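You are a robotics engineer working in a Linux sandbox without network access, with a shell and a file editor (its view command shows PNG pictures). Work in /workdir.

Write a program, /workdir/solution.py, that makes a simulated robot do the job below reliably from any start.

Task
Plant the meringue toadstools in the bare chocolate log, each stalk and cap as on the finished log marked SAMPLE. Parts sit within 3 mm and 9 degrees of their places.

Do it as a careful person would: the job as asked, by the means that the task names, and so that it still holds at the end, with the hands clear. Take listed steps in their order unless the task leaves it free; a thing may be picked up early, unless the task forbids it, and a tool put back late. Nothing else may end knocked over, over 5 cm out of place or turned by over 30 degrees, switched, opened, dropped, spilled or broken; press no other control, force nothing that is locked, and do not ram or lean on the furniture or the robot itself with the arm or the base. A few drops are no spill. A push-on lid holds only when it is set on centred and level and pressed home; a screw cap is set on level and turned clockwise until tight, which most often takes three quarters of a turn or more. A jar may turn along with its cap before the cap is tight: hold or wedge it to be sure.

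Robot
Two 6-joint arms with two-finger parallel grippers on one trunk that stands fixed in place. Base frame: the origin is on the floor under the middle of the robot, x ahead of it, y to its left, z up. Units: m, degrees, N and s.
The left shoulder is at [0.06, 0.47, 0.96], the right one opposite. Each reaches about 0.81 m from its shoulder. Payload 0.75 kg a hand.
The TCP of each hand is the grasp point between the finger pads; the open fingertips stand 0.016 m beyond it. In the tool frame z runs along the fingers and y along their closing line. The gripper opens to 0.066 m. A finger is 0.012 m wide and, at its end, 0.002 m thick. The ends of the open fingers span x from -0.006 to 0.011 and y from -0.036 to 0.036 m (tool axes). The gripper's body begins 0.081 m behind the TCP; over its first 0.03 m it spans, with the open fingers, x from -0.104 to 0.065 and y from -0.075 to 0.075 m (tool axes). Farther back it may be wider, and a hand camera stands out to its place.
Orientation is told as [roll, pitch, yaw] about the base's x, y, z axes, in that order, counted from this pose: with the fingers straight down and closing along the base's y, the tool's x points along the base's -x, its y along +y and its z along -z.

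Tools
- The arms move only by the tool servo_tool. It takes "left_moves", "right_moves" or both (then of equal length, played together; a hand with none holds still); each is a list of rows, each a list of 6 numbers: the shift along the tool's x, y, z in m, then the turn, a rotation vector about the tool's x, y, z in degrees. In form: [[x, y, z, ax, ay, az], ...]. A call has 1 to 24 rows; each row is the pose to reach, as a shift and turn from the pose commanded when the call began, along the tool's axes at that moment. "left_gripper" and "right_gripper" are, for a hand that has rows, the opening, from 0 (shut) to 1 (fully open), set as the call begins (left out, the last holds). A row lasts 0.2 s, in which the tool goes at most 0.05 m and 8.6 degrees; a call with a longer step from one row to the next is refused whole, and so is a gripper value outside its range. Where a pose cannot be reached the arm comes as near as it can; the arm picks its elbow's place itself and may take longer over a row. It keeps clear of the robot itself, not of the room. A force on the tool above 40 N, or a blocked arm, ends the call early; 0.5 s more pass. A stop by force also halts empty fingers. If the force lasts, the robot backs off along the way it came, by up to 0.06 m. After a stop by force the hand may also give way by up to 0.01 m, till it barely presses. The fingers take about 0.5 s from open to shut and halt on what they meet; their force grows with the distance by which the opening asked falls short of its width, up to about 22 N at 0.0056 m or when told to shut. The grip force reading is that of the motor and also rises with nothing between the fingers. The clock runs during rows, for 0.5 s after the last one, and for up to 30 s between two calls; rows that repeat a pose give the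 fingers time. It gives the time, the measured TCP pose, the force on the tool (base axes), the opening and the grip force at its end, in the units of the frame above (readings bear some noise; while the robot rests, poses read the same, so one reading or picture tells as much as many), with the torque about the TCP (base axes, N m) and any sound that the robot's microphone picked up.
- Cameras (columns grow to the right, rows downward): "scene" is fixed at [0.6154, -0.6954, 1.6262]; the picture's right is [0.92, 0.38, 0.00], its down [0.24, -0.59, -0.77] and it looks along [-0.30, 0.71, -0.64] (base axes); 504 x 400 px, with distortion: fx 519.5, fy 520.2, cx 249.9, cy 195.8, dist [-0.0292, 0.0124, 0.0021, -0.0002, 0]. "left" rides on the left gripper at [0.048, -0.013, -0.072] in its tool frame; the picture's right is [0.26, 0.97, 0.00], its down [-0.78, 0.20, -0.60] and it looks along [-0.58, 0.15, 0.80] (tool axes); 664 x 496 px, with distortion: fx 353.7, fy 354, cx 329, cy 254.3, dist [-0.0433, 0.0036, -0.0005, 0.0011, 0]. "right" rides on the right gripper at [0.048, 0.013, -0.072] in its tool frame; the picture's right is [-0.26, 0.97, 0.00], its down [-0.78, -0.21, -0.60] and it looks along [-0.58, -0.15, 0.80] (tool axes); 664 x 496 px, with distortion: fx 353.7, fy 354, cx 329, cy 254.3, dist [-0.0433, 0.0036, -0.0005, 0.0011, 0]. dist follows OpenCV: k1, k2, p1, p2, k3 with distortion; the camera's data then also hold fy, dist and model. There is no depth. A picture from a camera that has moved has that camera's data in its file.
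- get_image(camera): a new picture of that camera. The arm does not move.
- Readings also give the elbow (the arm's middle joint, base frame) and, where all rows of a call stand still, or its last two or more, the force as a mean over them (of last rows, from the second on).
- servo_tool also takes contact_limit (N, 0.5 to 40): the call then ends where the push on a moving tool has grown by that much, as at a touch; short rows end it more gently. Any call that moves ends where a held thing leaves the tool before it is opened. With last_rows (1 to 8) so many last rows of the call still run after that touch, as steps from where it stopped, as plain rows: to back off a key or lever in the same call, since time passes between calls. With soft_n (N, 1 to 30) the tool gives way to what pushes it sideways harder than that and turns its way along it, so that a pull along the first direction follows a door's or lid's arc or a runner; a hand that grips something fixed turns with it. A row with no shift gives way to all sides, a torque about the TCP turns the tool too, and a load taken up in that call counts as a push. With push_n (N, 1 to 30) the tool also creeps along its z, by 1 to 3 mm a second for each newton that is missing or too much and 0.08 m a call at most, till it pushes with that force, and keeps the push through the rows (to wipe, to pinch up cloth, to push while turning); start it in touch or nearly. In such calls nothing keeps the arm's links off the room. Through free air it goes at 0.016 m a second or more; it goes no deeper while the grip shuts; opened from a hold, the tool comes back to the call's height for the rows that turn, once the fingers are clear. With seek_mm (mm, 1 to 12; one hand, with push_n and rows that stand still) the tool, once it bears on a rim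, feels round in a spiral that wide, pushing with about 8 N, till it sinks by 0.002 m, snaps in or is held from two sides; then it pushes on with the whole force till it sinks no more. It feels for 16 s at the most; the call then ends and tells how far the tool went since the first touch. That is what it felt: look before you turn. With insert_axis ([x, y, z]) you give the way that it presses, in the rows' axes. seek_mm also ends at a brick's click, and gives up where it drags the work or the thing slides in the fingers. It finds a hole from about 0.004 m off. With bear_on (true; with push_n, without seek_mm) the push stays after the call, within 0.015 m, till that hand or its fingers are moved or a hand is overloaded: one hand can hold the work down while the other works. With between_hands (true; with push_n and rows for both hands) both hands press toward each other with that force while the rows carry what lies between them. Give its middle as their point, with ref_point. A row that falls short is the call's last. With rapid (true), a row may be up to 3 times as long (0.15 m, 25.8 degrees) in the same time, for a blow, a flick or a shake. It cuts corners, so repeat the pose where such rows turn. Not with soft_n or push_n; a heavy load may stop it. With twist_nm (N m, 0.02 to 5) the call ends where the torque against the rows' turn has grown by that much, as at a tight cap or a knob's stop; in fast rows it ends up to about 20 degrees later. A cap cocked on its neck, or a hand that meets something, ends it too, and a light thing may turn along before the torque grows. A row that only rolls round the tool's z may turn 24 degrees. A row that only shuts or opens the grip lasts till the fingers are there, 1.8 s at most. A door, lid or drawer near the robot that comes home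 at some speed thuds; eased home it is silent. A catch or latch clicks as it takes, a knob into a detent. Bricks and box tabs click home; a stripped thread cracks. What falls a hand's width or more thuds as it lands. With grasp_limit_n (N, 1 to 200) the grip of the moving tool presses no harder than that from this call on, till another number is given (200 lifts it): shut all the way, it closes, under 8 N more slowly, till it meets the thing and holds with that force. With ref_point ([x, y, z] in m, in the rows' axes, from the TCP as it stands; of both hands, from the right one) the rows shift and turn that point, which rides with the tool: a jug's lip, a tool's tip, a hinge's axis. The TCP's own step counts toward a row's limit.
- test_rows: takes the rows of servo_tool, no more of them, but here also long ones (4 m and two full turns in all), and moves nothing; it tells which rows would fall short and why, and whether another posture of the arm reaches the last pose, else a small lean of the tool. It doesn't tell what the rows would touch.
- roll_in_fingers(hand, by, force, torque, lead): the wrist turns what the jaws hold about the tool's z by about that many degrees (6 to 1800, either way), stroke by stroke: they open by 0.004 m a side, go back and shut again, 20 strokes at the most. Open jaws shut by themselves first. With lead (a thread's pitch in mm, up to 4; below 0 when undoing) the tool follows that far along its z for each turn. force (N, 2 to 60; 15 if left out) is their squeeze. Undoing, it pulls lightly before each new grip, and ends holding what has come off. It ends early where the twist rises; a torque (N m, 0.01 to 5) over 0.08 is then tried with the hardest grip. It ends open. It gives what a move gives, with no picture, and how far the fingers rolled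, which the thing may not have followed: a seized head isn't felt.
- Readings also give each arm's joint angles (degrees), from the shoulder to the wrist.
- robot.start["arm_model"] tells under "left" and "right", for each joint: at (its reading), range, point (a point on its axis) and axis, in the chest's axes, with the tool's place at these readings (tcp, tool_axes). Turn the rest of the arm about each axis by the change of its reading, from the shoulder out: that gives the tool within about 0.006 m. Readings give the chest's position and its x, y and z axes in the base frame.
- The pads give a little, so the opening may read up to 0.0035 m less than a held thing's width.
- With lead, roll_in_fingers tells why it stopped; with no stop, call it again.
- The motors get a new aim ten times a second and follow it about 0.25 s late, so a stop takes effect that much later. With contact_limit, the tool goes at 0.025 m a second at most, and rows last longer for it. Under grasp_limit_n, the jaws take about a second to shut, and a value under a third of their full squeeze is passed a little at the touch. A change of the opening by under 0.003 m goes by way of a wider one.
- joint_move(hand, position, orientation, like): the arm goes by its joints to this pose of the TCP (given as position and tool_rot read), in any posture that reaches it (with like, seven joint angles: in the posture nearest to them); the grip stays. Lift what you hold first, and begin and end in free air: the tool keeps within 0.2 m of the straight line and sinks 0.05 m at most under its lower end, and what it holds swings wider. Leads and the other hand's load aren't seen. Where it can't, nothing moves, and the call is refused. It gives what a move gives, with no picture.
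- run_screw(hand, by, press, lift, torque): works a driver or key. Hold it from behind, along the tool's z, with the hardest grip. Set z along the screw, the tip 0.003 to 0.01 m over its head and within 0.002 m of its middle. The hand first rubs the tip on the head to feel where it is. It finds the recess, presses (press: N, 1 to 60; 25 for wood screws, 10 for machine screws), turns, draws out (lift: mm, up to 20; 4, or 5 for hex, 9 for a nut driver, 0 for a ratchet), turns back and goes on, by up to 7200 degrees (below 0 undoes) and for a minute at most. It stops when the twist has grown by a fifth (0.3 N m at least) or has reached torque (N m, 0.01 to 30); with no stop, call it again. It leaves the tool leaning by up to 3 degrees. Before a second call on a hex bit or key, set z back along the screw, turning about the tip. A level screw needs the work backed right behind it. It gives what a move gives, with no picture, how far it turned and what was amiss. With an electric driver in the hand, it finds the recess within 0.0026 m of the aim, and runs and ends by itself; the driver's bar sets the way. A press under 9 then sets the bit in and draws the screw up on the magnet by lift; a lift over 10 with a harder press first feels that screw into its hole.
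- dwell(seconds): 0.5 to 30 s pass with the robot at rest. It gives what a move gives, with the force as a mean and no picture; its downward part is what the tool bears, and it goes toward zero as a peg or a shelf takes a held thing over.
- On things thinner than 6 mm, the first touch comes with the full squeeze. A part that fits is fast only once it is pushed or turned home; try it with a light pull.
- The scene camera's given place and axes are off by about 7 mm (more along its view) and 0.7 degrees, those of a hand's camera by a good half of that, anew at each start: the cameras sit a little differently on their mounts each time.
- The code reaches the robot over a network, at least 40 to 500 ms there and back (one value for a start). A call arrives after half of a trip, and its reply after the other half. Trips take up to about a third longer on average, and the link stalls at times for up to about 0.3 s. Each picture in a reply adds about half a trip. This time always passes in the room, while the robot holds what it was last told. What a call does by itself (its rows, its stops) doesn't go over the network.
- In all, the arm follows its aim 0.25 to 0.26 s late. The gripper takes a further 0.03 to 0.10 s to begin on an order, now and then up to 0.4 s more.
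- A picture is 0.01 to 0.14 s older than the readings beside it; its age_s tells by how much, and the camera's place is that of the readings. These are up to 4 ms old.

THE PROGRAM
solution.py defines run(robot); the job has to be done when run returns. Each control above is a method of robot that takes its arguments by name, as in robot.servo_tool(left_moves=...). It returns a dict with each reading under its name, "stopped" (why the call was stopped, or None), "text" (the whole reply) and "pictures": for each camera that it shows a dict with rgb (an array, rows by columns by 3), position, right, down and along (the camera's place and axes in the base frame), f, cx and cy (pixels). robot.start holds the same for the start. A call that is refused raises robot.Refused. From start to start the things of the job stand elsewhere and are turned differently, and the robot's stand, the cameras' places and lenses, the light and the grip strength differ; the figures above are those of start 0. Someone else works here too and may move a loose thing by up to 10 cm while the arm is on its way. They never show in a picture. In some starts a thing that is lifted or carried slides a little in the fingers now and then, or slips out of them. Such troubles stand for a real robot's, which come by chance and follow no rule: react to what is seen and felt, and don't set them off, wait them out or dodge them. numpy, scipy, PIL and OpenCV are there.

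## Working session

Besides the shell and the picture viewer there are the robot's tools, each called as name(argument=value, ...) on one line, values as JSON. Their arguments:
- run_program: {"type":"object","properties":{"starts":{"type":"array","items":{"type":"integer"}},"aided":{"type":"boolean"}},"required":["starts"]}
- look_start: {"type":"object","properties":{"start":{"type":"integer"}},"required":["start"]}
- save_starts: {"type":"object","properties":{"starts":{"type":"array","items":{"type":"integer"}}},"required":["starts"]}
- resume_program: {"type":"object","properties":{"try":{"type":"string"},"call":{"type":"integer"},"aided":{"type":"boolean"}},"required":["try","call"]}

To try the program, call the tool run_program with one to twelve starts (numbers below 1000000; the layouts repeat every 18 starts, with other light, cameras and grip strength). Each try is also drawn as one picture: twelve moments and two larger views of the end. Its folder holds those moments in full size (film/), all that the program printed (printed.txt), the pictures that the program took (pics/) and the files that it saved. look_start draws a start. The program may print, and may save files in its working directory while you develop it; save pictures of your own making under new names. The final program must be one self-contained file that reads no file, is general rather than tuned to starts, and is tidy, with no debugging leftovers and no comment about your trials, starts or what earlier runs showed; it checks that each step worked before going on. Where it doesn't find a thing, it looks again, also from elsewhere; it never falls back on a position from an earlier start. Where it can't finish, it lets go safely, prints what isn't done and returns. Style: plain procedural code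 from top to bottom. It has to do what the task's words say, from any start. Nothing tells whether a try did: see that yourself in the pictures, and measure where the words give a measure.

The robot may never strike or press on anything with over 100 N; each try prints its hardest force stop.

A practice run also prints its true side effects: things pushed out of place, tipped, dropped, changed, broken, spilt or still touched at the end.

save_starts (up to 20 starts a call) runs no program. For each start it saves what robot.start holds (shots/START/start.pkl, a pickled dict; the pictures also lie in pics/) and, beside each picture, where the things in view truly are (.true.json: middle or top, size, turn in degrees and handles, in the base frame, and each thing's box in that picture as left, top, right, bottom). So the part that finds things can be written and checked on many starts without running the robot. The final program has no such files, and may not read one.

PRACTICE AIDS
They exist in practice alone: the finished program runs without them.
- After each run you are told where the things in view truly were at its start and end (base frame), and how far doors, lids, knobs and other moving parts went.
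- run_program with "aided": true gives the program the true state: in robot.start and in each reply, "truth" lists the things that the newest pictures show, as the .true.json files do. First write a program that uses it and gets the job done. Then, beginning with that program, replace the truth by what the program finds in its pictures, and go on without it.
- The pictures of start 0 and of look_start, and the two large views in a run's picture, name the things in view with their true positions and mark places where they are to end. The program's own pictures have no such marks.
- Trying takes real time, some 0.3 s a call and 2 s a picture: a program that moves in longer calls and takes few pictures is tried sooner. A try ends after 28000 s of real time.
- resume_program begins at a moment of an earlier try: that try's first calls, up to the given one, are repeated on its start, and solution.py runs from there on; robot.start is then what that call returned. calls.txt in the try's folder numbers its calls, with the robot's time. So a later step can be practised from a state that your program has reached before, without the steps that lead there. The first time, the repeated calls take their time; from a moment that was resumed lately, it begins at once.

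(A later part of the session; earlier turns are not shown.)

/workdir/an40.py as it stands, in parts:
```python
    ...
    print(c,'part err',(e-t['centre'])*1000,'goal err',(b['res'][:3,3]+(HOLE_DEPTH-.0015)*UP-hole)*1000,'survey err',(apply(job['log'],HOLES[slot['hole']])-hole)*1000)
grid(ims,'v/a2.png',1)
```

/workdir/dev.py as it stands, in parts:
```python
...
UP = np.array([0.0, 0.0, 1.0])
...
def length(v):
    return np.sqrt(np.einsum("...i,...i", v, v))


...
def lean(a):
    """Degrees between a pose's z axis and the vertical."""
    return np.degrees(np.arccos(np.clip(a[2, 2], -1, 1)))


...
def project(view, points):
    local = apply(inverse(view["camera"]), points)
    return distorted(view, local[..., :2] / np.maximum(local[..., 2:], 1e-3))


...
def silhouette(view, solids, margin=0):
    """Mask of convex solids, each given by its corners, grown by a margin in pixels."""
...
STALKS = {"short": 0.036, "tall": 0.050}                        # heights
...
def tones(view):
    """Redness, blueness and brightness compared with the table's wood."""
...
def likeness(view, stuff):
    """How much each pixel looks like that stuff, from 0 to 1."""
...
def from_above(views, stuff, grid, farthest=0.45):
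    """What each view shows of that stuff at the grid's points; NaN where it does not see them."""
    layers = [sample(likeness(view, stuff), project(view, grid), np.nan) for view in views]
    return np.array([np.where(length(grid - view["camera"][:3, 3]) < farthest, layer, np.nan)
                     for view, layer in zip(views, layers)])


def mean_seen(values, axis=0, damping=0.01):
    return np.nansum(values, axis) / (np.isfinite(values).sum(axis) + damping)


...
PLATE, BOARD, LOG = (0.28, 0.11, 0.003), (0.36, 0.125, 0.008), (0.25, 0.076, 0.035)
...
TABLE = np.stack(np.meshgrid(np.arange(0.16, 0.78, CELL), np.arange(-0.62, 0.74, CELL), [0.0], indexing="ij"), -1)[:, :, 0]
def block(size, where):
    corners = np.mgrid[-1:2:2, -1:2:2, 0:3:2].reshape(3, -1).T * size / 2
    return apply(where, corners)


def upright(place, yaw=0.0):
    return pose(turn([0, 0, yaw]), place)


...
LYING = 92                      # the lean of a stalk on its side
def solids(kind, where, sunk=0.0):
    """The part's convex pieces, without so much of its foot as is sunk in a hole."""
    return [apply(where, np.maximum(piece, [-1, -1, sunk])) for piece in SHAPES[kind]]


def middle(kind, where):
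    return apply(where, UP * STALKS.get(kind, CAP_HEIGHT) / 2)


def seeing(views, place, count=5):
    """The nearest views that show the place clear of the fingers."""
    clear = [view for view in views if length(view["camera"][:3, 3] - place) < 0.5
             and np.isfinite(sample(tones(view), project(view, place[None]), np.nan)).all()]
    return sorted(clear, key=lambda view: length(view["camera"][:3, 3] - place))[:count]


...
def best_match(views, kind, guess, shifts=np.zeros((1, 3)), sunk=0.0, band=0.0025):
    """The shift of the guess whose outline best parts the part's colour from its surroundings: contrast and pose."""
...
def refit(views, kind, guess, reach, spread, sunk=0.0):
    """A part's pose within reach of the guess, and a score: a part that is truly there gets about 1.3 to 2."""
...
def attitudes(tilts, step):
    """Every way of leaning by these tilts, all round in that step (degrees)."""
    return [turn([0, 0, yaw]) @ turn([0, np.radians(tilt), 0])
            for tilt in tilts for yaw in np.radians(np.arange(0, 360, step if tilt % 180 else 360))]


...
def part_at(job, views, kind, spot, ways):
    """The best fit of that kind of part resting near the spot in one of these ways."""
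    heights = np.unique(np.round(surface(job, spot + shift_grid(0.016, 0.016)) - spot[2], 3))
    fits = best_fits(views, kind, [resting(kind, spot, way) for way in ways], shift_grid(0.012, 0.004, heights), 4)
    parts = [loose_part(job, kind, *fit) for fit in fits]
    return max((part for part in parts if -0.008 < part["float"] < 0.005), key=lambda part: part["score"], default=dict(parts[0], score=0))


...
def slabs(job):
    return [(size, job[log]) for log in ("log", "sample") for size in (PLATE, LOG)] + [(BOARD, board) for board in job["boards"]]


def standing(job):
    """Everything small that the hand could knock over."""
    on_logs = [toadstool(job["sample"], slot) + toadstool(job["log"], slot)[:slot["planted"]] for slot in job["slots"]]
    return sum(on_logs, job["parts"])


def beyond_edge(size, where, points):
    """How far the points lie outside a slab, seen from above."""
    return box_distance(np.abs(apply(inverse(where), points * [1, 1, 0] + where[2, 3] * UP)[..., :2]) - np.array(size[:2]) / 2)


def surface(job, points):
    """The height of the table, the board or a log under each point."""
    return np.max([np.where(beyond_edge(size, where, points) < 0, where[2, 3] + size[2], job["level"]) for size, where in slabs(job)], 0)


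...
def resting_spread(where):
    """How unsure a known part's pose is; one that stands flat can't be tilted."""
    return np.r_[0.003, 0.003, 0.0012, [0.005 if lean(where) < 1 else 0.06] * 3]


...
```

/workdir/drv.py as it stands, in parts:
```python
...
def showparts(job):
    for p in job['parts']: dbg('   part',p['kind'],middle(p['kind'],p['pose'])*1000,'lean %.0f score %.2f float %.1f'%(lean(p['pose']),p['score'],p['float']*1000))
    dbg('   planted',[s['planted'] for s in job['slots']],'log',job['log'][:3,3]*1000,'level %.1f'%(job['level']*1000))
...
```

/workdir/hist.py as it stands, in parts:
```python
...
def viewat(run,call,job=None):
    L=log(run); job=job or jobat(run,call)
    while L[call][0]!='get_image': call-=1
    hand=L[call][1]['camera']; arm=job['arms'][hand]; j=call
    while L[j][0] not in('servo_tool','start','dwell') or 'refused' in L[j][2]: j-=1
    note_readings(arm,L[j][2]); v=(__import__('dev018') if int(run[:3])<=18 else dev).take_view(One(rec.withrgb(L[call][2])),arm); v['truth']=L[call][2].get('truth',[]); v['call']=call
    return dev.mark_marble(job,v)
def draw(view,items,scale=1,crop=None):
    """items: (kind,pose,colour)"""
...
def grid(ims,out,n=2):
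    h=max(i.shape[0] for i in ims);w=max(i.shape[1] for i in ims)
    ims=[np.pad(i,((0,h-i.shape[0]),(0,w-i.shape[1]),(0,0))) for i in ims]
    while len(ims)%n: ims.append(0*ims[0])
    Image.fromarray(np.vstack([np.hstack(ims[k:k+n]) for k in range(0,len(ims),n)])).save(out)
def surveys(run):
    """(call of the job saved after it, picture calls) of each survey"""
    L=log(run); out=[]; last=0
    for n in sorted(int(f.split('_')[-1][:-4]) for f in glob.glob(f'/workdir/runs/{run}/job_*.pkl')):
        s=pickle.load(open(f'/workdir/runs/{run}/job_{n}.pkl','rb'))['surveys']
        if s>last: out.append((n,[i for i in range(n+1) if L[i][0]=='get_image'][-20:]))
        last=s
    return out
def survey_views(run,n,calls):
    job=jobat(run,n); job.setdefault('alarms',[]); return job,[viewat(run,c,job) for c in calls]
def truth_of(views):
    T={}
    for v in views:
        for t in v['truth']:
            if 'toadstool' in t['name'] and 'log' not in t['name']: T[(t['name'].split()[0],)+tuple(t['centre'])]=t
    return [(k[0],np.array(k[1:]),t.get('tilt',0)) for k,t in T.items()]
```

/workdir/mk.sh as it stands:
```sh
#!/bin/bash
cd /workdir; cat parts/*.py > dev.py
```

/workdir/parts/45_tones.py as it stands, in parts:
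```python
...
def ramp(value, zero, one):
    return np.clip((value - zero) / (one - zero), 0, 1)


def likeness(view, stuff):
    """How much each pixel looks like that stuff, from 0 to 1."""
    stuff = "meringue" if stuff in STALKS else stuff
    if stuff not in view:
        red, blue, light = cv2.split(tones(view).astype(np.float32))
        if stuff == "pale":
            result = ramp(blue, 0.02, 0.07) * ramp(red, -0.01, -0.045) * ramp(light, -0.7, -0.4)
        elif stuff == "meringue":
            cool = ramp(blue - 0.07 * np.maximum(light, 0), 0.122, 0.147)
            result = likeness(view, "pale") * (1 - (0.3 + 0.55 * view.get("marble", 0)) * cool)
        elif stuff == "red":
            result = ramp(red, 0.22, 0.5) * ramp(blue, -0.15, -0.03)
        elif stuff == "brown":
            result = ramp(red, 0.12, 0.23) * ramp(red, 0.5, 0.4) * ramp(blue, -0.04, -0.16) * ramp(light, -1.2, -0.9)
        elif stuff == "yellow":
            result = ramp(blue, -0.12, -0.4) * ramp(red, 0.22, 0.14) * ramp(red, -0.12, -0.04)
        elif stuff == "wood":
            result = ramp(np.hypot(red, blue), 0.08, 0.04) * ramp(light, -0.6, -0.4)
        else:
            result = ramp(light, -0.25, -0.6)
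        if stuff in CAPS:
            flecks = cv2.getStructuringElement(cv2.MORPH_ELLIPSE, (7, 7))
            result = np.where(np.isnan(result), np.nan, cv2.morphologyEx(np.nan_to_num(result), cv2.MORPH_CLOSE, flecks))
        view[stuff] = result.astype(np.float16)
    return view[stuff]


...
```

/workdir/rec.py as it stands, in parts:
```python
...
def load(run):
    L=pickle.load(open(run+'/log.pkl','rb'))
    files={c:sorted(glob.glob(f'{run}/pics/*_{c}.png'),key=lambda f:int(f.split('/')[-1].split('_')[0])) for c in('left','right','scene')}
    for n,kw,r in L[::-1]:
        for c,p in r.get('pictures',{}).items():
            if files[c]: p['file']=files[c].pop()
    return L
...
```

run_program(starts=[16,17,18,19,20,23], aided=true)

```text
start 16: the program ran to its end; ended at 1264 s after 517 calls; force stops 0; side effects: none; picture: runs/021_start16/film.png
truly, at the start (base frame, m): bare chocolate log middle [0.558, 0.071, 0.918], turned -90.0 degrees; tall toadstool stalk middle [0.446, 0.061, 0.908], turned -104.0 degrees; red toadstool cap middle [0.258, 0.101, 0.909], turned 134.0 degrees; short toadstool stalk middle [0.439, 0.292, 0.909], turned -92.0 degrees; yellow toadstool cap middle [0.337, -0.054, 0.909], turned -6.0 degrees; tall toadstool stalk middle [0.374, 0.299, 0.933], turned 171.0 degrees; brown toadstool cap middle [0.3, 0.287, 0.917], turned 73.0 degrees; short toadstool stalk middle [0.357, 0.218, 0.926], turned 160.0 degrees; red toadstool cap middle [0.42, -0.113, 0.909], turned -30.0 degrees; tall toadstool stalk middle [0.275, -0.081, 0.925], turned 141.0 degrees; yellow toadstool cap middle [0.338, -0.208, 0.909], turned 54.0 degrees; marble meringue board middle [0.35, 0.166, 0.904], turned -90.0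 degrees
truly, at the end (base frame, m): bare chocolate log middle [0.558, 0.071, 0.918], turned -90.0 degrees; tall toadstool stalk middle [0.567, -0.024, 0.947], turned 25.0 degrees; red toadstool cap middle [0.566, 0.168, 0.973], turned 144.0 degrees; short toadstool stalk middle [0.55, 0.024, 0.94], turned -45.0 degrees; yellow toadstool cap middle [0.55, 0.119, 0.959], turned 35.0 degrees; tall toadstool stalk middle [0.566, 0.071, 0.947], turned 173.0 degrees; brown toadstool cap middle [0.566, 0.072, 0.973], turned 92.0 degrees; short toadstool stalk middle [0.549, 0.119, 0.94], turned 158.0 degrees; red toadstool cap middle [0.55, 0.024, 0.959], turned -10.0 degrees; tall toadstool stalk middle [0.566, 0.168, 0.947], turned -179.0 degrees; yellow toadstool cap middle [0.567, -0.024, 0.973], turned 104.0 degrees; finished toadstool log middle [0.5, 0.44, 0.941], turned -90.0 degrees; brown food colour cap middle [0.596, -0.463, 0.965], turned -90.0 degrees; brown food colour bottle middle [0.596, -0.463, 0.932], turned -90.0 degrees; marble meringue board middle [0.35, 0.166, 0.904], turned -90.0 degrees
calibration: 92% of 5268 sightings fit, views off the model by 0.3 mm
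sample: yellow on tall, red on short, brown on tall, yellow on short, red on tall
all five toadstools are planted as on the sample
[518 t=1264] END real 1842s cpu 471s

start 17: the program ran to its end; ended at 808 s after 359 calls; force stops 0; side effects: none; picture: runs/021_start17/film.png
truly, at the start (base frame, m): bare chocolate log middle [0.588, -0.09, 0.918], turned 117.0 degrees; tall toadstool stalk middle [0.498, -0.398, 0.925], turned -41.0 degrees; red toadstool cap middle [0.362, -0.244, 0.917], turned 112.0 degrees; short toadstool stalk middle [0.444, -0.132, 0.926], turned 98.0 degrees; yellow toadstool cap middle [0.334, -0.377, 0.909], turned 152.0 degrees; tall toadstool stalk middle [0.37, 0.033, 0.933], turned -140.0 degrees; brown toadstool cap middle [0.441, 0.154, 0.909], turned -95.0 degrees; short toadstool stalk middle [0.444, -0.384, 0.918], turned -113.0 degrees; red toadstool cap middle [0.362, -0.081, 0.917], turned 71.0 degrees; tall toadstool stalk middle [0.3, -0.098, 0.925], turned -149.0 degrees; yellow toadstool cap middle [0.56, -0.316, 0.909], turned -138.0 degrees; marble meringue board middle [0.385, -0.11, 0.904], turned -90.0 degrees; finished toadstool log middle [0.55, 0.24, 0.941], turned -90.0 degrees
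truly, at the end (base frame, m): bare chocolate log middle [0.588, -0.09, 0.918], turned 117.0 degrees; tall toadstool stalk middle [0.581, -0.093, 0.947], turned -32.0 degrees; red toadstool cap middle [0.573, -0.043, 0.959], turned 102.0 degrees; yellow toadstool cap middle [0.617, -0.128, 0.959], turned 131.0 degrees; tall toadstool stalk middle [0.625, -0.178, 0.947], turned -169.0 degrees; brown toadstool cap middle [0.582, -0.092, 0.973], turned -136.0 degrees; red toadstool cap middle [0.625, -0.178, 0.973], turned 21.0 degrees; tall toadstool stalk middle [0.536, -0.008, 0.947], turned -108.0 degrees; yellow toadstool cap middle [0.536, -0.007, 0.973], turned -147.0 degrees; brown food colour cap middle [0.646, -0.663, 0.965], turned -90.0 degrees
calibration: 95% of 6054 sightings fit, views off the model by 0.3 mm
sample: yellow on tall, red on short, brown on tall, yellow on short, red on tall
all five toadstools are planted as on the sample
[360 t=808] END real 1174s cpu 142s

start 18: the program ran to its end; ended at 853 s after 372 calls; force stops 0; side effects: none; picture: runs/021_start18/film.png
truly, at the start (base frame, m): bare chocolate log middle [0.49, 0.11, 0.918], turned -90.0 degrees; tall toadstool stalk middle [0.442, -0.139, 0.925], turned 86.0 degrees; red toadstool cap middle [0.372, 0.222, 0.917], turned -54.0 degrees; short toadstool stalk middle [0.397, 0.3, 0.918], turned -73.0 degrees; yellow toadstool cap middle [0.343, -0.181, 0.909], turned 54.0 degrees; tall toadstool stalk middle [0.314, 0.023, 0.933], turned -62.0 degrees; brown toadstool cap middle [0.617, 0.106, 0.909], turned -134.0 degrees; short toadstool stalk middle [0.458, -0.084, 0.918], turned 35.0 degrees; red toadstool cap middle [0.285, 0.078, 0.917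], turned -123.0 degrees; tall toadstool stalk middle [0.435, -0.048, 0.908], turned 98.0 degrees; yellow toadstool cap middle [0.293, 0.219, 0.917], turned 70.0 degrees; marble meringue board middle [0.331, 0.074, 0.904], turned -86.0 degrees; brown food colour cap middle [0.596, -0.463, 0.965], turned -90.0 degrees; brown food colour bottle middle [0.596, -0.463, 0.932], turned -90.0 degrees; finished toadstool log middle [0.5, 0.44, 0.941], turned -90.0 degrees; squirrel lid middle [0.688, -0.344, 1.018], turned -90.0 degrees
truly, at the end (base frame, m): bare chocolate log middle [0.49, 0.11, 0.918], turned -90.0 degrees; tall toadstool stalk middle [0.497, 0.014, 0.947], turned 76.0 degrees; red toadstool cap middle [0.481, 0.062, 0.959], turned -82.0 degrees; yellow toadstool cap middle [0.498, 0.014, 0.973], turned 24.0 degrees; tall toadstool stalk middle [0.497, 0.206, 0.947], turned -32.0 degrees; brown toadstool cap middle [0.497, 0.11, 0.973], turned -125.0 degrees; red toadstool cap middle [0.497, 0.206, 0.973], turned -113.0 degrees; tall toadstool stalk middle [0.497, 0.11, 0.947], turned 13.0 degrees; yellow toadstool cap middle [0.481, 0.158, 0.959], turned 100.0 degrees; finished toadstool log middle [0.5, 0.44, 0.941], turned -90.0 degrees; brown food colour cap middle [0.596, -0.463, 0.965], turned -90.0 degrees; brown food colour bottle middle [0.596, -0.463, 0.932], turned -90.0 degrees
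calibration: 94% of 4937 sightings fit, views off the model by 0.3 mm
sample: yellow on tall, red on short, brown on tall, yellow on short, red on tall
all five toadstools are planted as on the sample
[373 t=853] END real 1206s cpu 160s

start 19: the program ran to its end; ended at 735 s after 328 calls; force stops 0; side effects: none; picture: runs/021_start19/film.png
truly, at the start (base frame, m): bare chocolate log middle [0.49, 0.01, 0.918], turned -90.0 degrees; tall toadstool stalk middle [0.321, -0.232, 0.925], turned 131.0 degrees; red toadstool cap middle [0.513, -0.225, 0.909], turned 160.0 degrees; short toadstool stalk middle [0.246, -0.006, 0.918], turned -119.0 degrees; yellow toadstool cap middle [0.358, -0.031, 0.917], turned -162.0 degrees; tall toadstool stalk middle [0.33, 0.235, 0.925], turned 153.0 degrees; brown toadstool cap middle [0.364, 0.071, 0.917], turned 76.0 degrees; short toadstool stalk middle [0.588, 0.012, 0.918], turned -37.0 degrees; red toadstool cap middle [0.295, 0.307, 0.909], turned 129.0 degrees; tall toadstool stalk middle [0.3, -0.102, 0.933], turned 158.0 degrees; yellow toadstool cap middle [0.396, 0.213, 0.909], turned 160.0 degrees; marble meringue board middle [0.335, -0.01, 0.904], turned -90.0 degrees; finished toadstool log middle [0.5, 0.34, 0.941], turned -90.0 degrees
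truly, at the end (base frame, m): bare chocolate log middle [0.49, 0.01, 0.918], turned -90.0 degrees; tall toadstool stalk middle [0.497, -0.086, 0.947], turned 142.0 degrees; red toadstool cap middle [0.482, -0.037, 0.959], turned 140.0 degrees; short toadstool stalk middle [0.481, 0.058, 0.94], turned -99.0 degrees; yellow toadstool cap middle [0.498, -0.086, 0.973], turned 178.0 degrees; tall toadstool stalk middle [0.497, 0.107, 0.947], turned 153.0 degrees; brown toadstool cap middle [0.497, 0.01, 0.973], turned 47.0 degrees; short toadstool stalk middle [0.482, -0.037, 0.94], turned -38.0 degrees; red toadstool cap middle [0.497, 0.107, 0.973], turned 119.0 degrees; tall toadstool stalk middle [0.497, 0.009, 0.947], turned 178.0 degrees; yellow toadstool cap middle [0.481, 0.058, 0.959], turned 171.0 degrees; finished toadstool log middle [0.5, 0.34, 0.941], turned -90.0 degrees; brown food colour cap middle [0.596, -0.563, 0.965], turned -90.0 degrees; brown food colour bottle middle [0.596, -0.563, 0.932], turned -90.0 degrees
calibration: 90% of 5008 sightings fit, views off the model by 0.3 mm
sample: yellow on tall, red on short, brown on tall, yellow on short, red on tall
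all five toadstools are planted as on the sample
[329 t=734] END real 1153s cpu 169s

start 20: the program ran to its end; ended at 843 s after 358 calls; force stops 0; side effects: none; picture: runs/021_start20/film.png
truly, at the start (base frame, m): bare chocolate log middle [0.54, 0.11, 0.918], turned -90.0 degrees; tall toadstool stalk middle [0.352, -0.126, 0.908], turned -176.0 degrees; red toadstool cap middle [0.326, 0.094, 0.917], turned -105.0 degrees; short toadstool stalk middle [0.434, 0.191, 0.926], turned 38.0 degrees; yellow toadstool cap middle [0.429, 0.111, 0.917], turned 160.0 degrees; tall toadstool stalk middle [0.63, 0.122, 0.925], turned 99.0 degrees; brown toadstool cap middle [0.411, 0.405, 0.909], turned -11.0 degrees; short toadstool stalk middle [0.43, 0.055, 0.926], turned 157.0 degrees; red toadstool cap middle [0.443, 0.254, 0.917], turned -23.0 degrees; tall toadstool stalk middle [0.397, -0.127, 0.908], turned -5.0 degrees; yellow toadstool cap middle [0.325, -0.033, 0.917], turned 143.0 degrees; marble meringue board middle [0.385, 0.09, 0.904], turned -90.0 degrees; finished toadstool log middle [0.55, 0.44, 0.941], turned -90.0 degrees; brown food colour cap middle [0.646, -0.463, 0.965], turned -90.0 degrees; brown food colour bottle middle [0.646, -0.463, 0.932], turned -90.0 degrees
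truly, at the end (base frame, m): bare chocolate log middle [0.54, 0.11, 0.918], turned -90.0 degrees; tall toadstool stalk middle [0.548, 0.11, 0.947], turned -141.0 degrees; red toadstool cap middle [0.531, 0.062, 0.959], turned -45.0 degrees; short toadstool stalk middle [0.531, 0.158, 0.94], turned 47.0 degrees; yellow toadstool cap middle [0.532, 0.158, 0.959], turned -179.0 degrees; tall toadstool stalk middle [0.547, 0.206, 0.947], turned 139.0 degrees; brown toadstool cap middle [0.548, 0.11, 0.973], turned -61.0 degrees; short toadstool stalk middle [0.531, 0.062, 0.94], turned 168.0 degrees; red toadstool cap middle [0.547, 0.206, 0.973], turned -43.0 degrees; tall toadstool stalk middle [0.548, 0.013, 0.947], turned 157.0 degrees; yellow toadstool cap middle [0.548, 0.014, 0.973], turned 134.0 degrees; finished toadstool log middle [0.55, 0.44, 0.941], turned -90.0 degrees; brown food colour cap middle [0.646, -0.463, 0.965], turned -90.0 degrees
calibration: 92% of 5779 sightings fit, views off the model by 0.4 mm
sample: yellow on tall, red on short, brown on tall, yellow on short, red on tall
all five toadstools are planted as on the sample
[359 t=843] END real 1257s cpu 181s

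start 23: the program ran to its end; ended at 843 s after 353 calls; force stops 0; side effects: none; picture: runs/021_start23/film.png
truly, at the start (base frame, m): bare chocolate log middle [0.531, -0.045, 0.918], turned -85.0 degrees; tall toadstool stalk middle [0.328, -0.086, 0.933], turned 20.0 degrees; red toadstool cap middle [0.375, 0.033, 0.917], turned -175.0 degrees; short toadstool stalk middle [0.395, 0.15, 0.908], turned 13.0 degrees; yellow toadstool cap middle [0.312, 0.008, 0.914], turned -173.0 degrees; tall toadstool stalk middle [0.309, -0.035, 0.925], turned -21.0 degrees; brown toadstool cap middle [0.425, 0.184, 0.909], turned 110.0 degrees; short toadstool stalk middle [0.388, -0.271, 0.918], turned 153.0 degrees; red toadstool cap middle [0.419, 0.266, 0.909], turned -104.0 degrees; tall toadstool stalk middle [0.312, -0.138, 0.925], turned -73.0 degrees; yellow toadstool cap middle [0.506, -0.291, 0.909], turned -120.0 degrees; marble meringue board middle [0.385, -0.06, 0.904], turned -90.0 degrees; finished toadstool log middle [0.55, 0.29, 0.941], turned -90.0 degrees
truly, at the end (base frame, m): bare chocolate log middle [0.531, -0.045, 0.918], turned -85.0 degrees; tall toadstool stalk middle [0.539, -0.044, 0.947], turned -11.0 degrees; red toadstool cap middle [0.528, -0.093, 0.959], turned 165.0 degrees; short toadstool stalk middle [0.519, 0.003, 0.94], turned -154.0 degrees; yellow toadstool cap middle [0.52, 0.003, 0.959], turned 85.0 degrees; tall toadstool stalk middle [0.531, 0.051, 0.947], turned 9.0 degrees; brown toadstool cap middle [0.539, -0.045, 0.973], turned 60.0 degrees; short toadstool stalk middle [0.528, -0.093, 0.94], turned 164.0 degrees; red toadstool cap middle [0.53, 0.051, 0.973], turned -144.0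 degrees; tall toadstool stalk middle [0.547, -0.14, 0.947], turned -103.0 degrees; yellow toadstool cap middle [0.547, -0.14, 0.973], turned -99.0 degrees; finished toadstool log middle [0.55, 0.29, 0.941], turned -90.0 degrees; brown food colour cap middle [0.645, -0.613, 0.965], turned -90.0 degrees
calibration: 92% of 5379 sightings fit, views off the model by 0.3 mm
sample: yellow on tall, red on short, brown on tall, yellow on short, red on tall
all five toadstools are planted as on the sample
[354 t=842] END real 1234s cpu 193s
```

View /workdir/runs/021_start17/film.png

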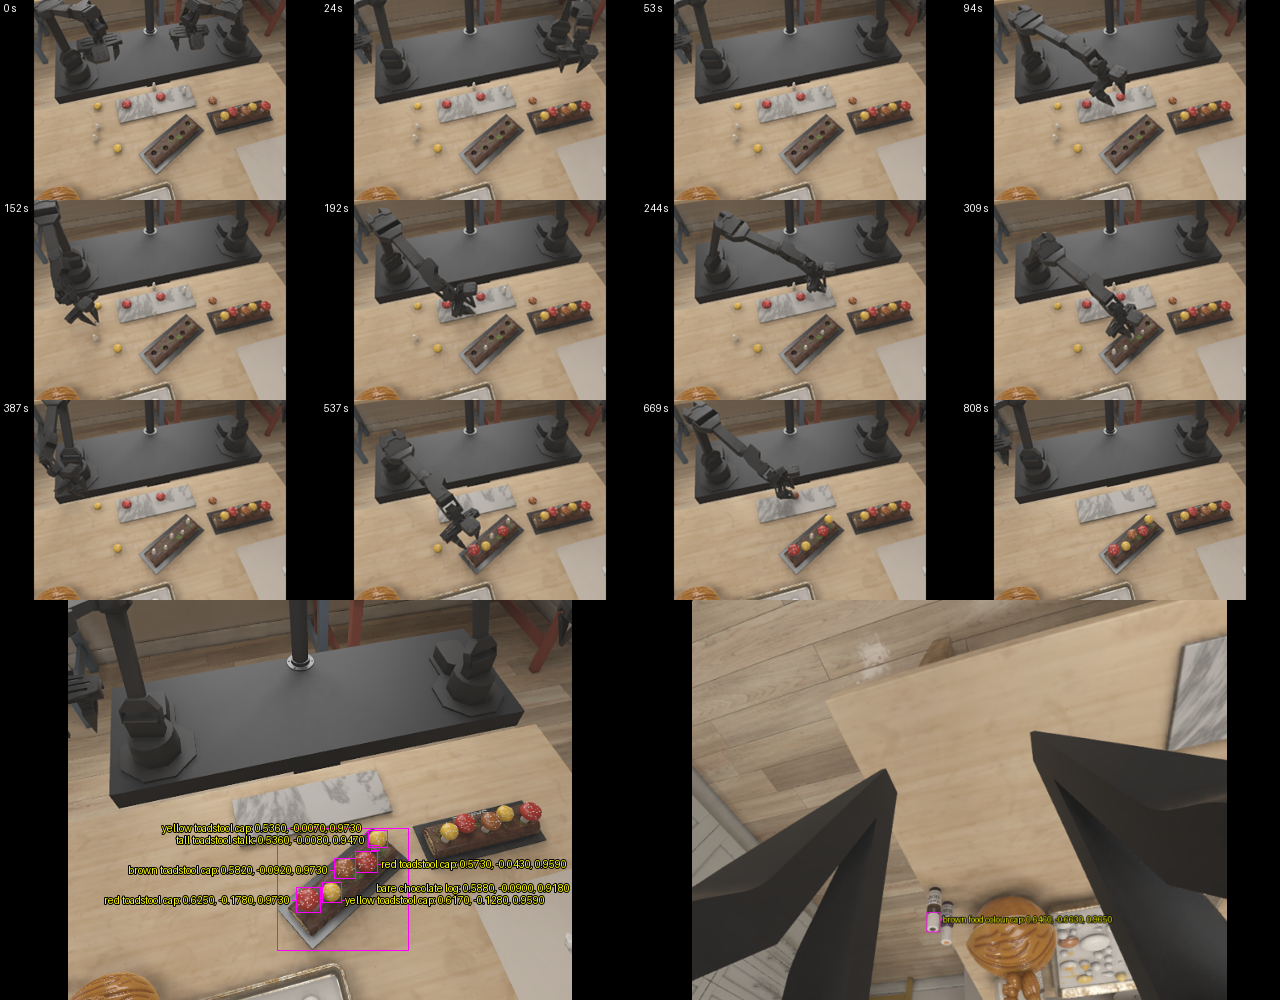

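```bash
cd /workdir; grep -E "PLAN|PRINT|no plan|stock" runs/021_start16/debug.txt | cut -c1-170; grep -h "settle False" runs/021_*/debug.txt; grep -h -E "settle True calls [5-9]" runs/021_*/debug.txt
```

```text
[46 t=99] PRINT calibration: 92% of 5268 sightings fit, views off the model by 0.3 mm
[46 t=99] PRINT sample: yellow on tall, red on short, brown on tall, yellow on short, red on tall
[46 t=99] stock (92s)
[46 t=99] PLAN short at [351.6 217.  928. ] lean 0 -> hole 3 by left cost 0.2 ease 0 tilt 25 open 32 (0s)
[73 t=180] PLAN short at [432.9 290.1 911.7] lean 89 -> spot [354. 176. 920.] lean 92 by left cost 15.5 ease 0 tilt 10 open 32 (34s)
[93 t=255] PLAN short at [372.4 174.8 918.8] lean 92 -> hole 1 by left cost 2.4 ease 0 tilt 32 open 32 (0s)
[114 t=302] PLAN tall at [267.9 -83.6 925.4] lean 0 -> hole 4 by left cost 0.2 ease 0 tilt 25 open 32 (0s)
[145 t=360] PLAN tall at [439.9  59.3 909.8] lean 94 -> spot [376.  89. 920.] lean 92 by left cost 15.0 ease 0 tilt 12 open 32 (16s)
[167 t=423] PLAN tall at [373.5  64.  917.3] lean 96 -> hole 0 by right cost 2.7 ease 0 tilt 46 open 32 (0s)
[197 t=492] PLAN yellow at [331.3 -56.4 909.5] lean 0 -> hole 3 by left cost 0.5 ease 0 tilt 30 open 49 (0s)
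[225 t=554] PLAN red at [ 414.2 -114.6  909.2] lean 0 -> hole 1 by left cost 1.3 ease 0 tilt 40 open 57 (0s)
[250 t=602] PLAN red at [252.   99.2 909.6] lean 0 -> hole 4 by left cost 0.4 ease 0 tilt 25 open 57 (0s)
[271 t=644] PLAN yellow at [ 332.3 -210.6  908.8] lean 0 -> hole 0 by right cost 2.5 ease 0 tilt 45 open 49 (0s)
[294 t=697] no plan (0s)
[340 t=797] stock (77s)
[340 t=797] no plan (0s)
[383 t=918] stock (60s)
[383 t=918] no plan (0s)
[425 t=1038] stock (72s)
[425 t=1038] PLAN tall at [368.6 298.5 934.9] lean 0 -> hole 2 by left cost 2.3 ease 0 tilt 35 open 32 (0s)
[448 t=1115] PLAN brown at [293.5 285.7 920.1] lean 0 -> hole 2 by left cost 1.6 ease 0 tilt 35 open 53 (0s)
[472 t=1164] no plan (0s)
[518 t=1264] stock (9s)
[518 t=1264] no plan (0s)
[518 t=1264] PRINT all five toadstools are planted as on the sample
[67 t=170]   settle True calls 7 [ 0.5 -0.4 -1.1 -0.3 -0.3 -0.3]
[128 t=328]   settle True calls 7 [-0.6  0.  -0.4  0.1  0.2 -0.1]
[211 t=528]   settle True calls 5 [ 0.1 -0.5  0.1 -0.2  0.   0.2]
[66 t=171]   settle True calls 5 [-0.1  0.2  0.3  0.2 -0.4  0. ]
[174 t=406]   settle True calls 6 [ 0.7  0.2  0.1  0.2 -0.2 -0.3]
[86 t=214]   settle True calls 6 [ 0.2 -0.1  0.3 -0.2 -0.3 -0. ]
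[127 t=300]   settle True calls 5 [-0.2 -0.5  0.  -0.1 -0.   0.1]
[142 t=329]   settle True calls 8 [-0.6 -0.3 -4.2  0.1  0.6 -0.8]
[233 t=553]   settle True calls 7 [-0.2 -0.9 -0.1  0.2 -0.3  0.7]
[314 t=724]   settle True calls 5 [ 0.1 -0.1 -1.   0.1  0.4  0.2]
[79 t=197]   settle True calls 5 [-0.5  0.2 -0.9 -0.2  0.1  0. ]
[254 t=576]   settle True calls 5 [ 0.3 -0.2 -0.4  0.1  0.1  0.2]
[225 t=549]   settle True calls 7 [-0.6  0.1 -0.4 -0.2 -0.  -0.4]
[238 t=576]   settle True calls 5 [ 0.1  0.4  0.1  0.2 -0.4 -0.3]
[263 t=628]   settle True calls 6 [ 0.4  0.5 -0.4 -0.2 -0.4  0.2]
[163 t=424]   settle True calls 5 [-0.   0.2  0.8  0.2 -0.  -0.2]
[270 t=658]   settle True calls 5 [ 0.7  0.3  0.5 -0.1 -0.3  0.2]
```

```bash
cd /workdir; grep -A12 "stock" runs/021_start16/debug.txt | grep -E "part|stock" | cut -c1-120; cat > an45.py <<'E'
from hist import *
import sys
run=sys.argv[1]; kind=sys.argv[2]; spot=np.array(eval(sys.argv[3])); ims=[]
for n,calls in surveys(run)[:int(sys.argv[4])]:
    job,views=survey_views(run,n,calls)
    ground = TABLE + surface(job, TABLE)[..., None] * UP
    layer = mean_seen(from_above(views, kind, ground + 0.012 * UP), damping=0.4)
    blobs = ndimage.gaussian_filter(layer, 1) - ndimage.gaussian_filter(layer, 7)
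    peaks = np.argwhere((blobs == ndimage.maximum_filter(blobs, 5)) & (blobs > 0.05))
    cells=sorted(map(tuple,peaks),key=lambda c:-blobs[c])
    for r,c in enumerate(cells):
        if length(ground[c][:2]-spot)<0.035:
            near=seeing(views,ground[c]+.012*UP,4); p=part_at(job,near,kind,ground[c],attitudes((0,LYING),15))
            print(n,'rank',r,ground[c]*1000,'blob %.2f'%blobs[c],len(near),'->',middle(kind,p['pose'])*1000,'lean %.0f score %.2f'%(lean(p['pose']),p['score']))
    g=np.r_[spot,0]; g[2]=surface(job,g); near=seeing(views,g+.012*UP,4); where,score=refit(near,kind,upright(g),.004,resting_spread(upright(g)))
    print('  direct',middle(kind,where)*1000,score,best_match(near,kind,where)[0])
    for v in near:
        u,w=project(v,g+.025*UP); x0,y0=int(np.clip(u-60,0,544)),int(np.clip(w-60,0,376))
        ims.append(draw(v,[],1.25,(x0,y0,x0+120,y0+120)))
        lk=np.nan_to_num(likeness(v,kind).astype(np.float32))[y0:y0+120,x0:x0+120]; ims.append(cv2.resize(np.uint8(255*lk)[...,None].repeat(3,2),(150,150)))
grid(ims,'v/a2.png',8)
E
python an45.py 021_start16 tall "(0.3686,0.2985)" 4
```

```text
[46 t=99] stock (92s)
[46 t=99]    part short [432.9 290.1 911.7] lean 89 score 1.86 float -0.1
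[46 t=99]    part tall [439.9  59.3 909.8] lean 94 score 1.72 float -1.1
[46 t=99]    part tall [267.9 -83.6 925.4] lean 0 score 1.37 float -2.2
[46 t=99]    part short [351.6 217.  928. ] lean 0 score 1.26 float -0.5
[46 t=99]    part yellow [331.3 -56.4 909.5] lean 0 score 1.83 float -1.9
[46 t=99]    part yellow [ 332.3 -210.6  908.8] lean 0 score 1.83 float -2.7
[46 t=99]    part brown [294.1 285.9 919.4] lean 0 score 1.55 float -0.1
[46 t=99]    part red [ 414.2 -114.6  909.2] lean 0 score 1.85 float -2.2
[46 t=99]    part red [252.   99.2 909.6] lean 0 score 1.80 float -1.9
[340 t=797] stock (77s)
[340 t=797]    part brown [293.9 285.9 919.7] lean 0 score 1.58 float 0.3
[383 t=918] stock (60s)
[383 t=918]    part brown [293.8 285.8 919.4] lean 0 score 1.61 float 0.3
[425 t=1038] stock (72s)
[425 t=1038]    part tall [368.6 298.5 934.9] lean 0 score 1.32 float -0.7
[425 t=1038]    part brown [293.5 285.7 920.1] lean 0 score 1.57 float 0.6
[518 t=1264] stock (9s)
45 rank 10 [372.  300.  910.6] blob 0.45 3 -> [368.7 297.6 936. ] lean 0 score 1.25
45 rank 117 [396.  292.  910.6] blob 0.07 3 -> [413.5 290.1 911.5] lean 92 score 0.99
  direct [368.7 297.6 935.9] 1.25276788251048 0.34560975432395935
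339 rank 4 [372.  300.  910.6] blob 0.50 4 -> [368.6 297.8 936.5] lean 0 score 1.25
339 rank 61 [396.  296.  910.6] blob 0.20 4 -> [382.5 309.6 918.5] lean 96 score 0.78
  direct [368.7 298.  936. ] 1.2276149615286691 0.33674450027636993
382 rank 11 [372.  300.  910.3] blob 0.42 3 -> [368.7 298.4 935. ] lean 0 score 1.23
  direct [368.6 298.1 936. ] 1.2412244262090588 0.3539408685699586
424 rank 5 [372.  300.  910.7] blob 0.51 2 -> [368.6 298.5 934.9] lean 0 score 1.32
424 rank 89 [396.  292.  910.7] blob 0.12 3 -> [383.6 297.1 908.6] lean 97 score 0.72
  direct [368.4 297.6 935.7] 1.3393264819132127 0.40652437842622097
```

View /workdir/v/a2.png

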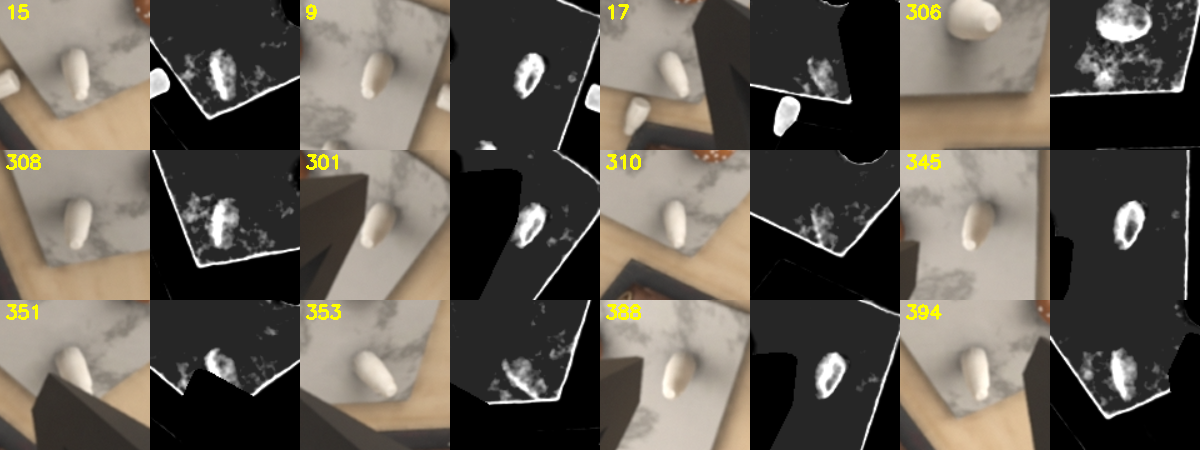

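```bash
cd /workdir; cat > an46.py <<'E'
"""collect tones of stalks on the board and of the marble"""
from hist import *
import sys,os
out={}
for run in sys.argv[2:]:
    n,calls=surveys(run)[0]; job,views=survey_views(run,n,calls); T=truth_of(views)
    parts=job['parts']
    if run=='021_start16': parts=parts+[dict(kind='tall',pose=upright([.3686,.2980,.9106]))]
    allsol=[s for p in standing(job)+parts for s in solids(p['kind'],p['pose'])]+[block(*s) for s in slabs(job)[:4]]
    for v in views:
        t=tones(v).astype(np.float32); ok=np.isfinite(t[...,0])
        m=cv2.erode(silhouette(v,[block(BOARD,b) for b in job['boards']]),np.ones((11,11),np.uint8))>0
        m&=ok&(silhouette(v,allsol,4)==0)
        S=[]
        for p in parts:
            if p['kind'] in STALKS and length(v['camera'][:3,3]-p['pose'][:3,3])<.4:
                s=(cv2.erode(silhouette(v,solids(p['kind'],p['pose'])),np.ones((5,5),np.uint8))>0)&ok&(v['marble']>0)
                if s.sum()>30: S.append(t[s][::2])
        if m.sum()>500: out[run,v['call']]=dict(hand=v['arm']['hand'],marble=t[m][::20],stalk=np.vstack(S) if S else np.zeros((0,3)))
pickle.dump(out,open(sys.argv[1],'wb'))
E
(python an46.py v/t1.pkl $(ls runs | grep -E '^018_|^019_start1[123]') & python an46.py v/t2.pkl $(ls runs | grep -E '^021_|^019_start(9|14|15)'); wait)
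cat > an47.py <<'E'
import pickle,numpy as np,cv2
from PIL import Image
D=pickle.load(open('v/t1.pkl','rb'))|pickle.load(open('v/t2.pkl','rb'))
np.set_printoptions(precision=3,suppress=True,linewidth=200)
ims=[]
for run in sorted({k[0] for k in D}):
    for hand in('left','right'):
        V=[v for k,v in D.items() if k[0]==run and v['hand']==hand]
        if not V: continue
        M=np.vstack([v['marble'] for v in V]); S=np.vstack([v['stalk'] for v in V])
        if len(S)<300: continue
        d=lambda X:X[:,1]-.07*np.maximum(X[:,2],0)
        print('%-12s %s marble red %.3f blue %s light %.2f | stalk d %s light %s'%(run,hand[0],np.median(M[:,0]),np.percentile(d(M),[5,50,95]),np.median(M[:,2]),np.percentile(d(S),[10,50,90]),np.percentile(S[:,2],[10,90]).round(2)))
        im=np.zeros((200,200,3),np.float32)
        for X,c in((M,1),(S,0)):
            H=np.histogram2d(X[:,1],X[:,2],200,[[-.02,.24],[-.7,.5]])[0][::-1]; H=cv2.GaussianBlur(H,(0,0),1.2); im[...,c]=np.sqrt(H/H.max())
        im=np.uint8(255*im); im[0]=im[:,0]=90; cv2.putText(im,run[4:]+hand[0],(3,195),0,.4,(255,255,255)); ims.append(im)
import hist; hist.grid(ims,'v/a2.png',6)
E
python an47.py
```

```text
018_start10  l marble red -0.112 blue [0.142 0.151 0.159] light 0.05 | stalk d [0.09  0.122 0.136] light [-0.21  0.31]
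018_start10  r marble red -0.109 blue [0.149 0.159 0.166] light -0.06 | stalk d [0.109 0.124 0.137] light [-0.13  0.26]
018_start3   r marble red -0.112 blue [0.153 0.16  0.168] light -0.06 | stalk d [0.107 0.118 0.128] light [-0.15  0.28]
018_start6   l marble red -0.106 blue [0.149 0.159 0.168] light -0.02 | stalk d [0.098 0.127 0.139] light [-0.05  0.33]
018_start7   l marble red -0.110 blue [0.149 0.157 0.166] light 0.03 | stalk d [0.103 0.129 0.14 ] light [-0.2   0.29]
018_start7   r marble red -0.111 blue [0.15  0.159 0.168] light -0.07 | stalk d [0.119 0.132 0.143] light [-0.18  0.28]
019_start11  l marble red -0.106 blue [0.149 0.158 0.165] light -0.02 | stalk d [0.071 0.12  0.137] light [-0.2   0.23]
019_start11  r marble red -0.107 blue [0.148 0.158 0.166] light -0.11 | stalk d [0.114 0.132 0.143] light [-0.18  0.24]
019_start12  r marble red -0.103 blue [0.152 0.162 0.169] light -0.05 | stalk d [0.104 0.125 0.138] light [-0.21  0.25]
019_start13  l marble red -0.111 blue [0.152 0.159 0.167] light 0.03 | stalk d [0.105 0.125 0.137] light [-0.09  0.34]
019_start14  l marble red -0.109 blue [0.148 0.158 0.166] light -0.05 | stalk d [0.097 0.127 0.138] light [-0.15  0.33]
019_start14  r marble red -0.113 blue [0.151 0.159 0.166] light -0.08 | stalk d [0.097 0.124 0.137] light [-0.21  0.3 ]
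019_start15  l marble red -0.108 blue [0.15  0.159 0.167] light -0.02 | stalk d [0.099 0.129 0.142] light [-0.24  0.27]
019_start15  r marble red -0.108 blue [0.152 0.162 0.17 ] light -0.13 | stalk d [0.112 0.131 0.145] light [-0.19  0.23]
019_start9   l marble red -0.109 blue [0.152 0.16  0.169] light -0.08 | stalk d [0.11 0.14 0.15] light [-0.17  0.23]
019_start9   r marble red -0.101 blue [0.149 0.156 0.163] light -0.08 | stalk d [0.047 0.111 0.135] light [-0.2   0.26]
021_start16  l marble red -0.103 blue [0.151 0.159 0.166] light -0.04 | stalk d [0.1   0.135 0.144] light [-0.2   0.29]
021_start17  l marble red -0.103 blue [0.145 0.155 0.163] light 0.02 | stalk d [0.074 0.119 0.133] light [-0.2   0.26]
021_start17  r marble red -0.106 blue [0.15  0.158 0.165] light -0.05 | stalk d [0.12  0.132 0.143] light [-0.07  0.28]
021_start18  l marble red -0.110 blue [0.148 0.157 0.166] light -0.00 | stalk d [0.103 0.122 0.135] light [-0.24  0.26]
021_start18  r marble red -0.111 blue [0.151 0.159 0.167] light -0.06 | stalk d [0.117 0.128 0.138] light [-0.16  0.27]
021_start19  r marble red -0.114 blue [0.149 0.159 0.168] light -0.09 | stalk d [0.1   0.13  0.139] light [-0.14  0.3 ]
021_start20  l marble red -0.105 blue [0.149 0.157 0.164] light -0.00 | stalk d [0.115 0.136 0.15 ] light [-0.1   0.28]
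021_start20  r marble red -0.101 blue [0.152 0.16  0.167] light -0.09 | stalk d [0.119 0.138 0.148] light [-0.2   0.23]
021_start23  l marble red -0.103 blue [0.148 0.16  0.169] light 0.06 | stalk d [0.063 0.112 0.145] light [-0.09  0.31]
021_start23  r marble red -0.098 blue [0.147 0.157 0.166] light -0.10 | stalk d [0.119 0.13  0.139] light [0.04 0.27]
```

View /workdir/v/a2.png

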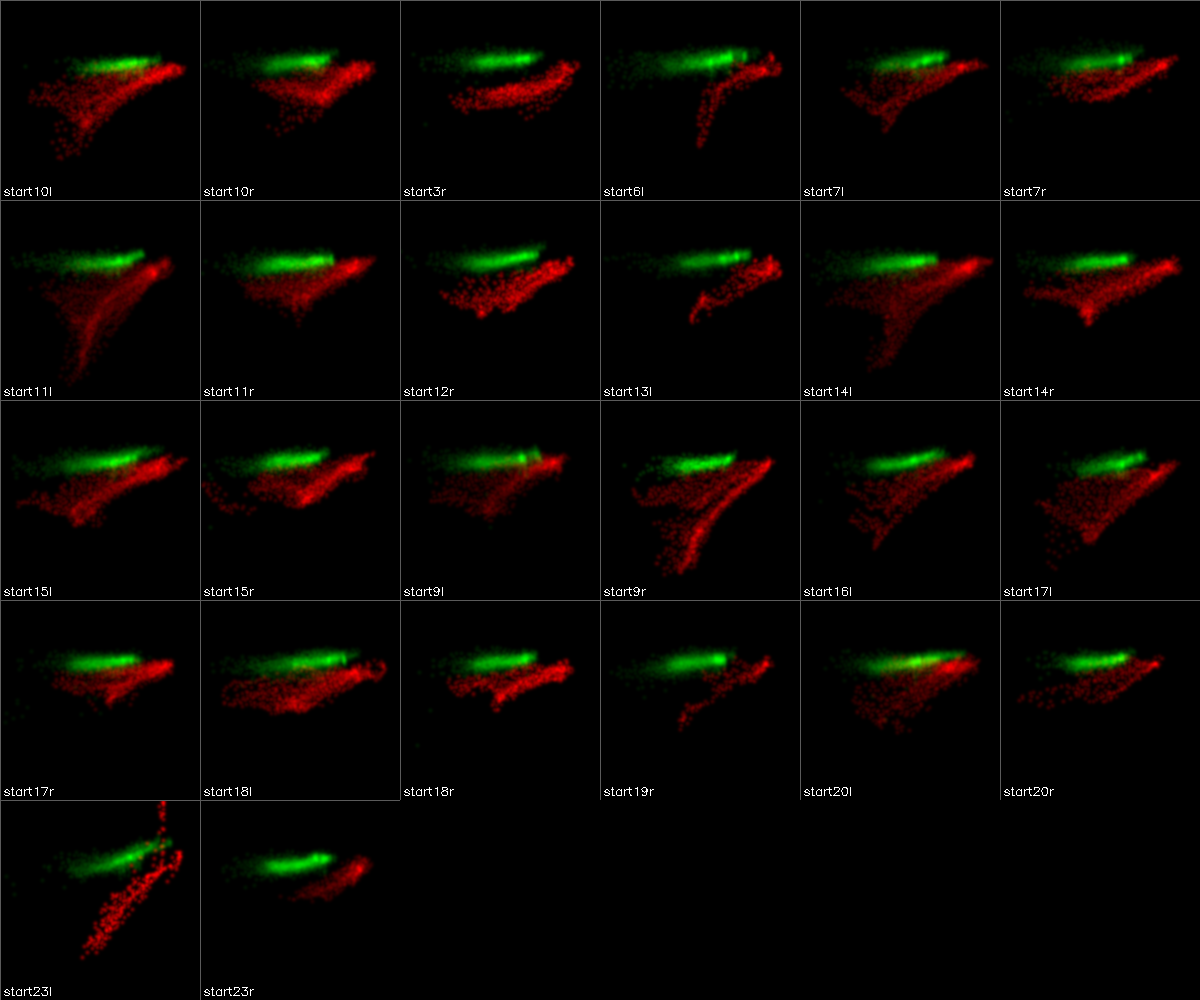

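```bash
cd /workdir; python - <<'E'
def sub(f,a,b):
    s=open(f).read(); assert s.count(a)==1,(f,a,s.count(a)); open(f,'w').write(s.replace(a,b))
T='parts/45_tones.py'
sub(T,'''            cool = ramp(blue - 0.07 * np.maximum(light, 0), 0.122, 0.147)
            result = likeness(view, "pale") * (1 - (0.3 + 0.55 * view.get("marble", 0)) * cool)
''','''            result = likeness(view, "pale") * (1 - marble_tint(blue - 0.07 * np.maximum(light, 0), view["marble"] > 0))
''')
sub(T,'''def likeness(view, stuff):
''','''def marble_tint(coolness, on_board):
    """Meringue is only a little warmer than marble, so the board's own tint in this picture sets the limit."""
    seen = coolness[on_board & (np.abs(coolness - 0.16) < 0.02)]
    marble = np.median(seen) if len(seen) > 3000 else 0.158
    return np.where(on_board, 0.85 * ramp(coolness - marble, *CUT), 0.3 * ramp(coolness, 0.122, 0.147))


CUT = (-0.022, -0.008)


def likeness(view, stuff):
''')
E
./mk.sh; cat > an48.py <<'E'
"""scores of true stalks on the board, by cut"""
from hist import *
import sys
CUTS=[(-.036,-.011),(-.028,-.010),(-.022,-.008),(-.018,-.006)]
def clear(vs):
    for v in vs: v.pop('meringue',None)
for run in sys.argv[1:]:
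    n,calls=surveys(run)[0]; job,views=survey_views(run,n,calls); parts=[p for p in job['parts'] if p['kind'] in STALKS]
    if run=='021_start16': parts=parts+[dict(kind='tall',pose=upright([.3686,.2980,.9106]))]
    parts=[p for p in parts if beyond_edge(BOARD,job['boards'][0],middle(p['kind'],p['pose']))<0.01]
    EV=[e for e in pickle.load(open(f'/workdir/runs/{run}/events.pkl','rb')) if e['tag']=='pick' and e['kind'] in STALKS and e['n']==1 and beyond_edge(BOARD,job['boards'][0],middle(e['kind'],e['guess']))<0.01]
    PV=[viewat(run,e['call']) for e in EV]; A=[];B=[]
    for cut in CUTS:
        dev.CUT=cut; clear(views+PV)
        A.append([refit(seeing(views,middle(p['kind'],p['pose']),4),p['kind'],p['pose'],.004,resting_spread(p['pose']))[1] for p in parts])
        B.append([refit([v],e['kind'],e['guess'],.008,resting_spread(e['guess']))[1] for e,v in zip(EV,PV)])
    for r in np.transpose(A): print('S',run,*r.round(2))
    for r in np.transpose(B): print('P',run,*r.round(2))
E
(python an48.py $(ls runs | grep -E '^018_|^019_start1[123]') > v/o1.txt & python an48.py $(ls runs | grep -E '^021_|^019_start(9|14|15)') > v/o2.txt; wait); python - <<'E'
import numpy as np
R=[l.split() for f in('v/o1.txt','v/o2.txt') for l in open('/workdir/'+f)]
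for t in 'SP':
    X=np.array([r[2:] for r in R if r[0]==t],float); print(t,len(X),'mean',X.mean(0).round(2),'min',X.min(0),'p10',np.percentile(X,10,0).round(2))
    for r in sorted((r for r in R if r[0]==t),key=lambda r:float(r[4]))[:5]: print('  ',*r)
E
```

```text
S 28 mean [1.43 1.51 1.56 1.59] min [1.27 1.33 1.34 1.34] p10 [1.29 1.36 1.43 1.42]
   S 019_start11 1.3 1.33 1.34 1.34
   S 019_start9 1.33 1.36 1.39 1.4
   S 021_start16 1.27 1.36 1.42 1.42
   S 019_start13 1.37 1.42 1.43 1.42
   S 021_start16 1.27 1.37 1.45 1.49
P 40 mean [1.36 1.45 1.52 1.54] min [1.03 1.09 1.27 1.28] p10 [1.23 1.28 1.38 1.44]
   P 021_start20 1.17 1.21 1.27 1.33
   P 021_start23 1.18 1.25 1.3 1.28
   P 019_start9 1.17 1.24 1.34 1.44
   P 018_start8 1.23 1.28 1.36 1.43
   P 019_start11 1.03 1.09 1.38 1.4
```

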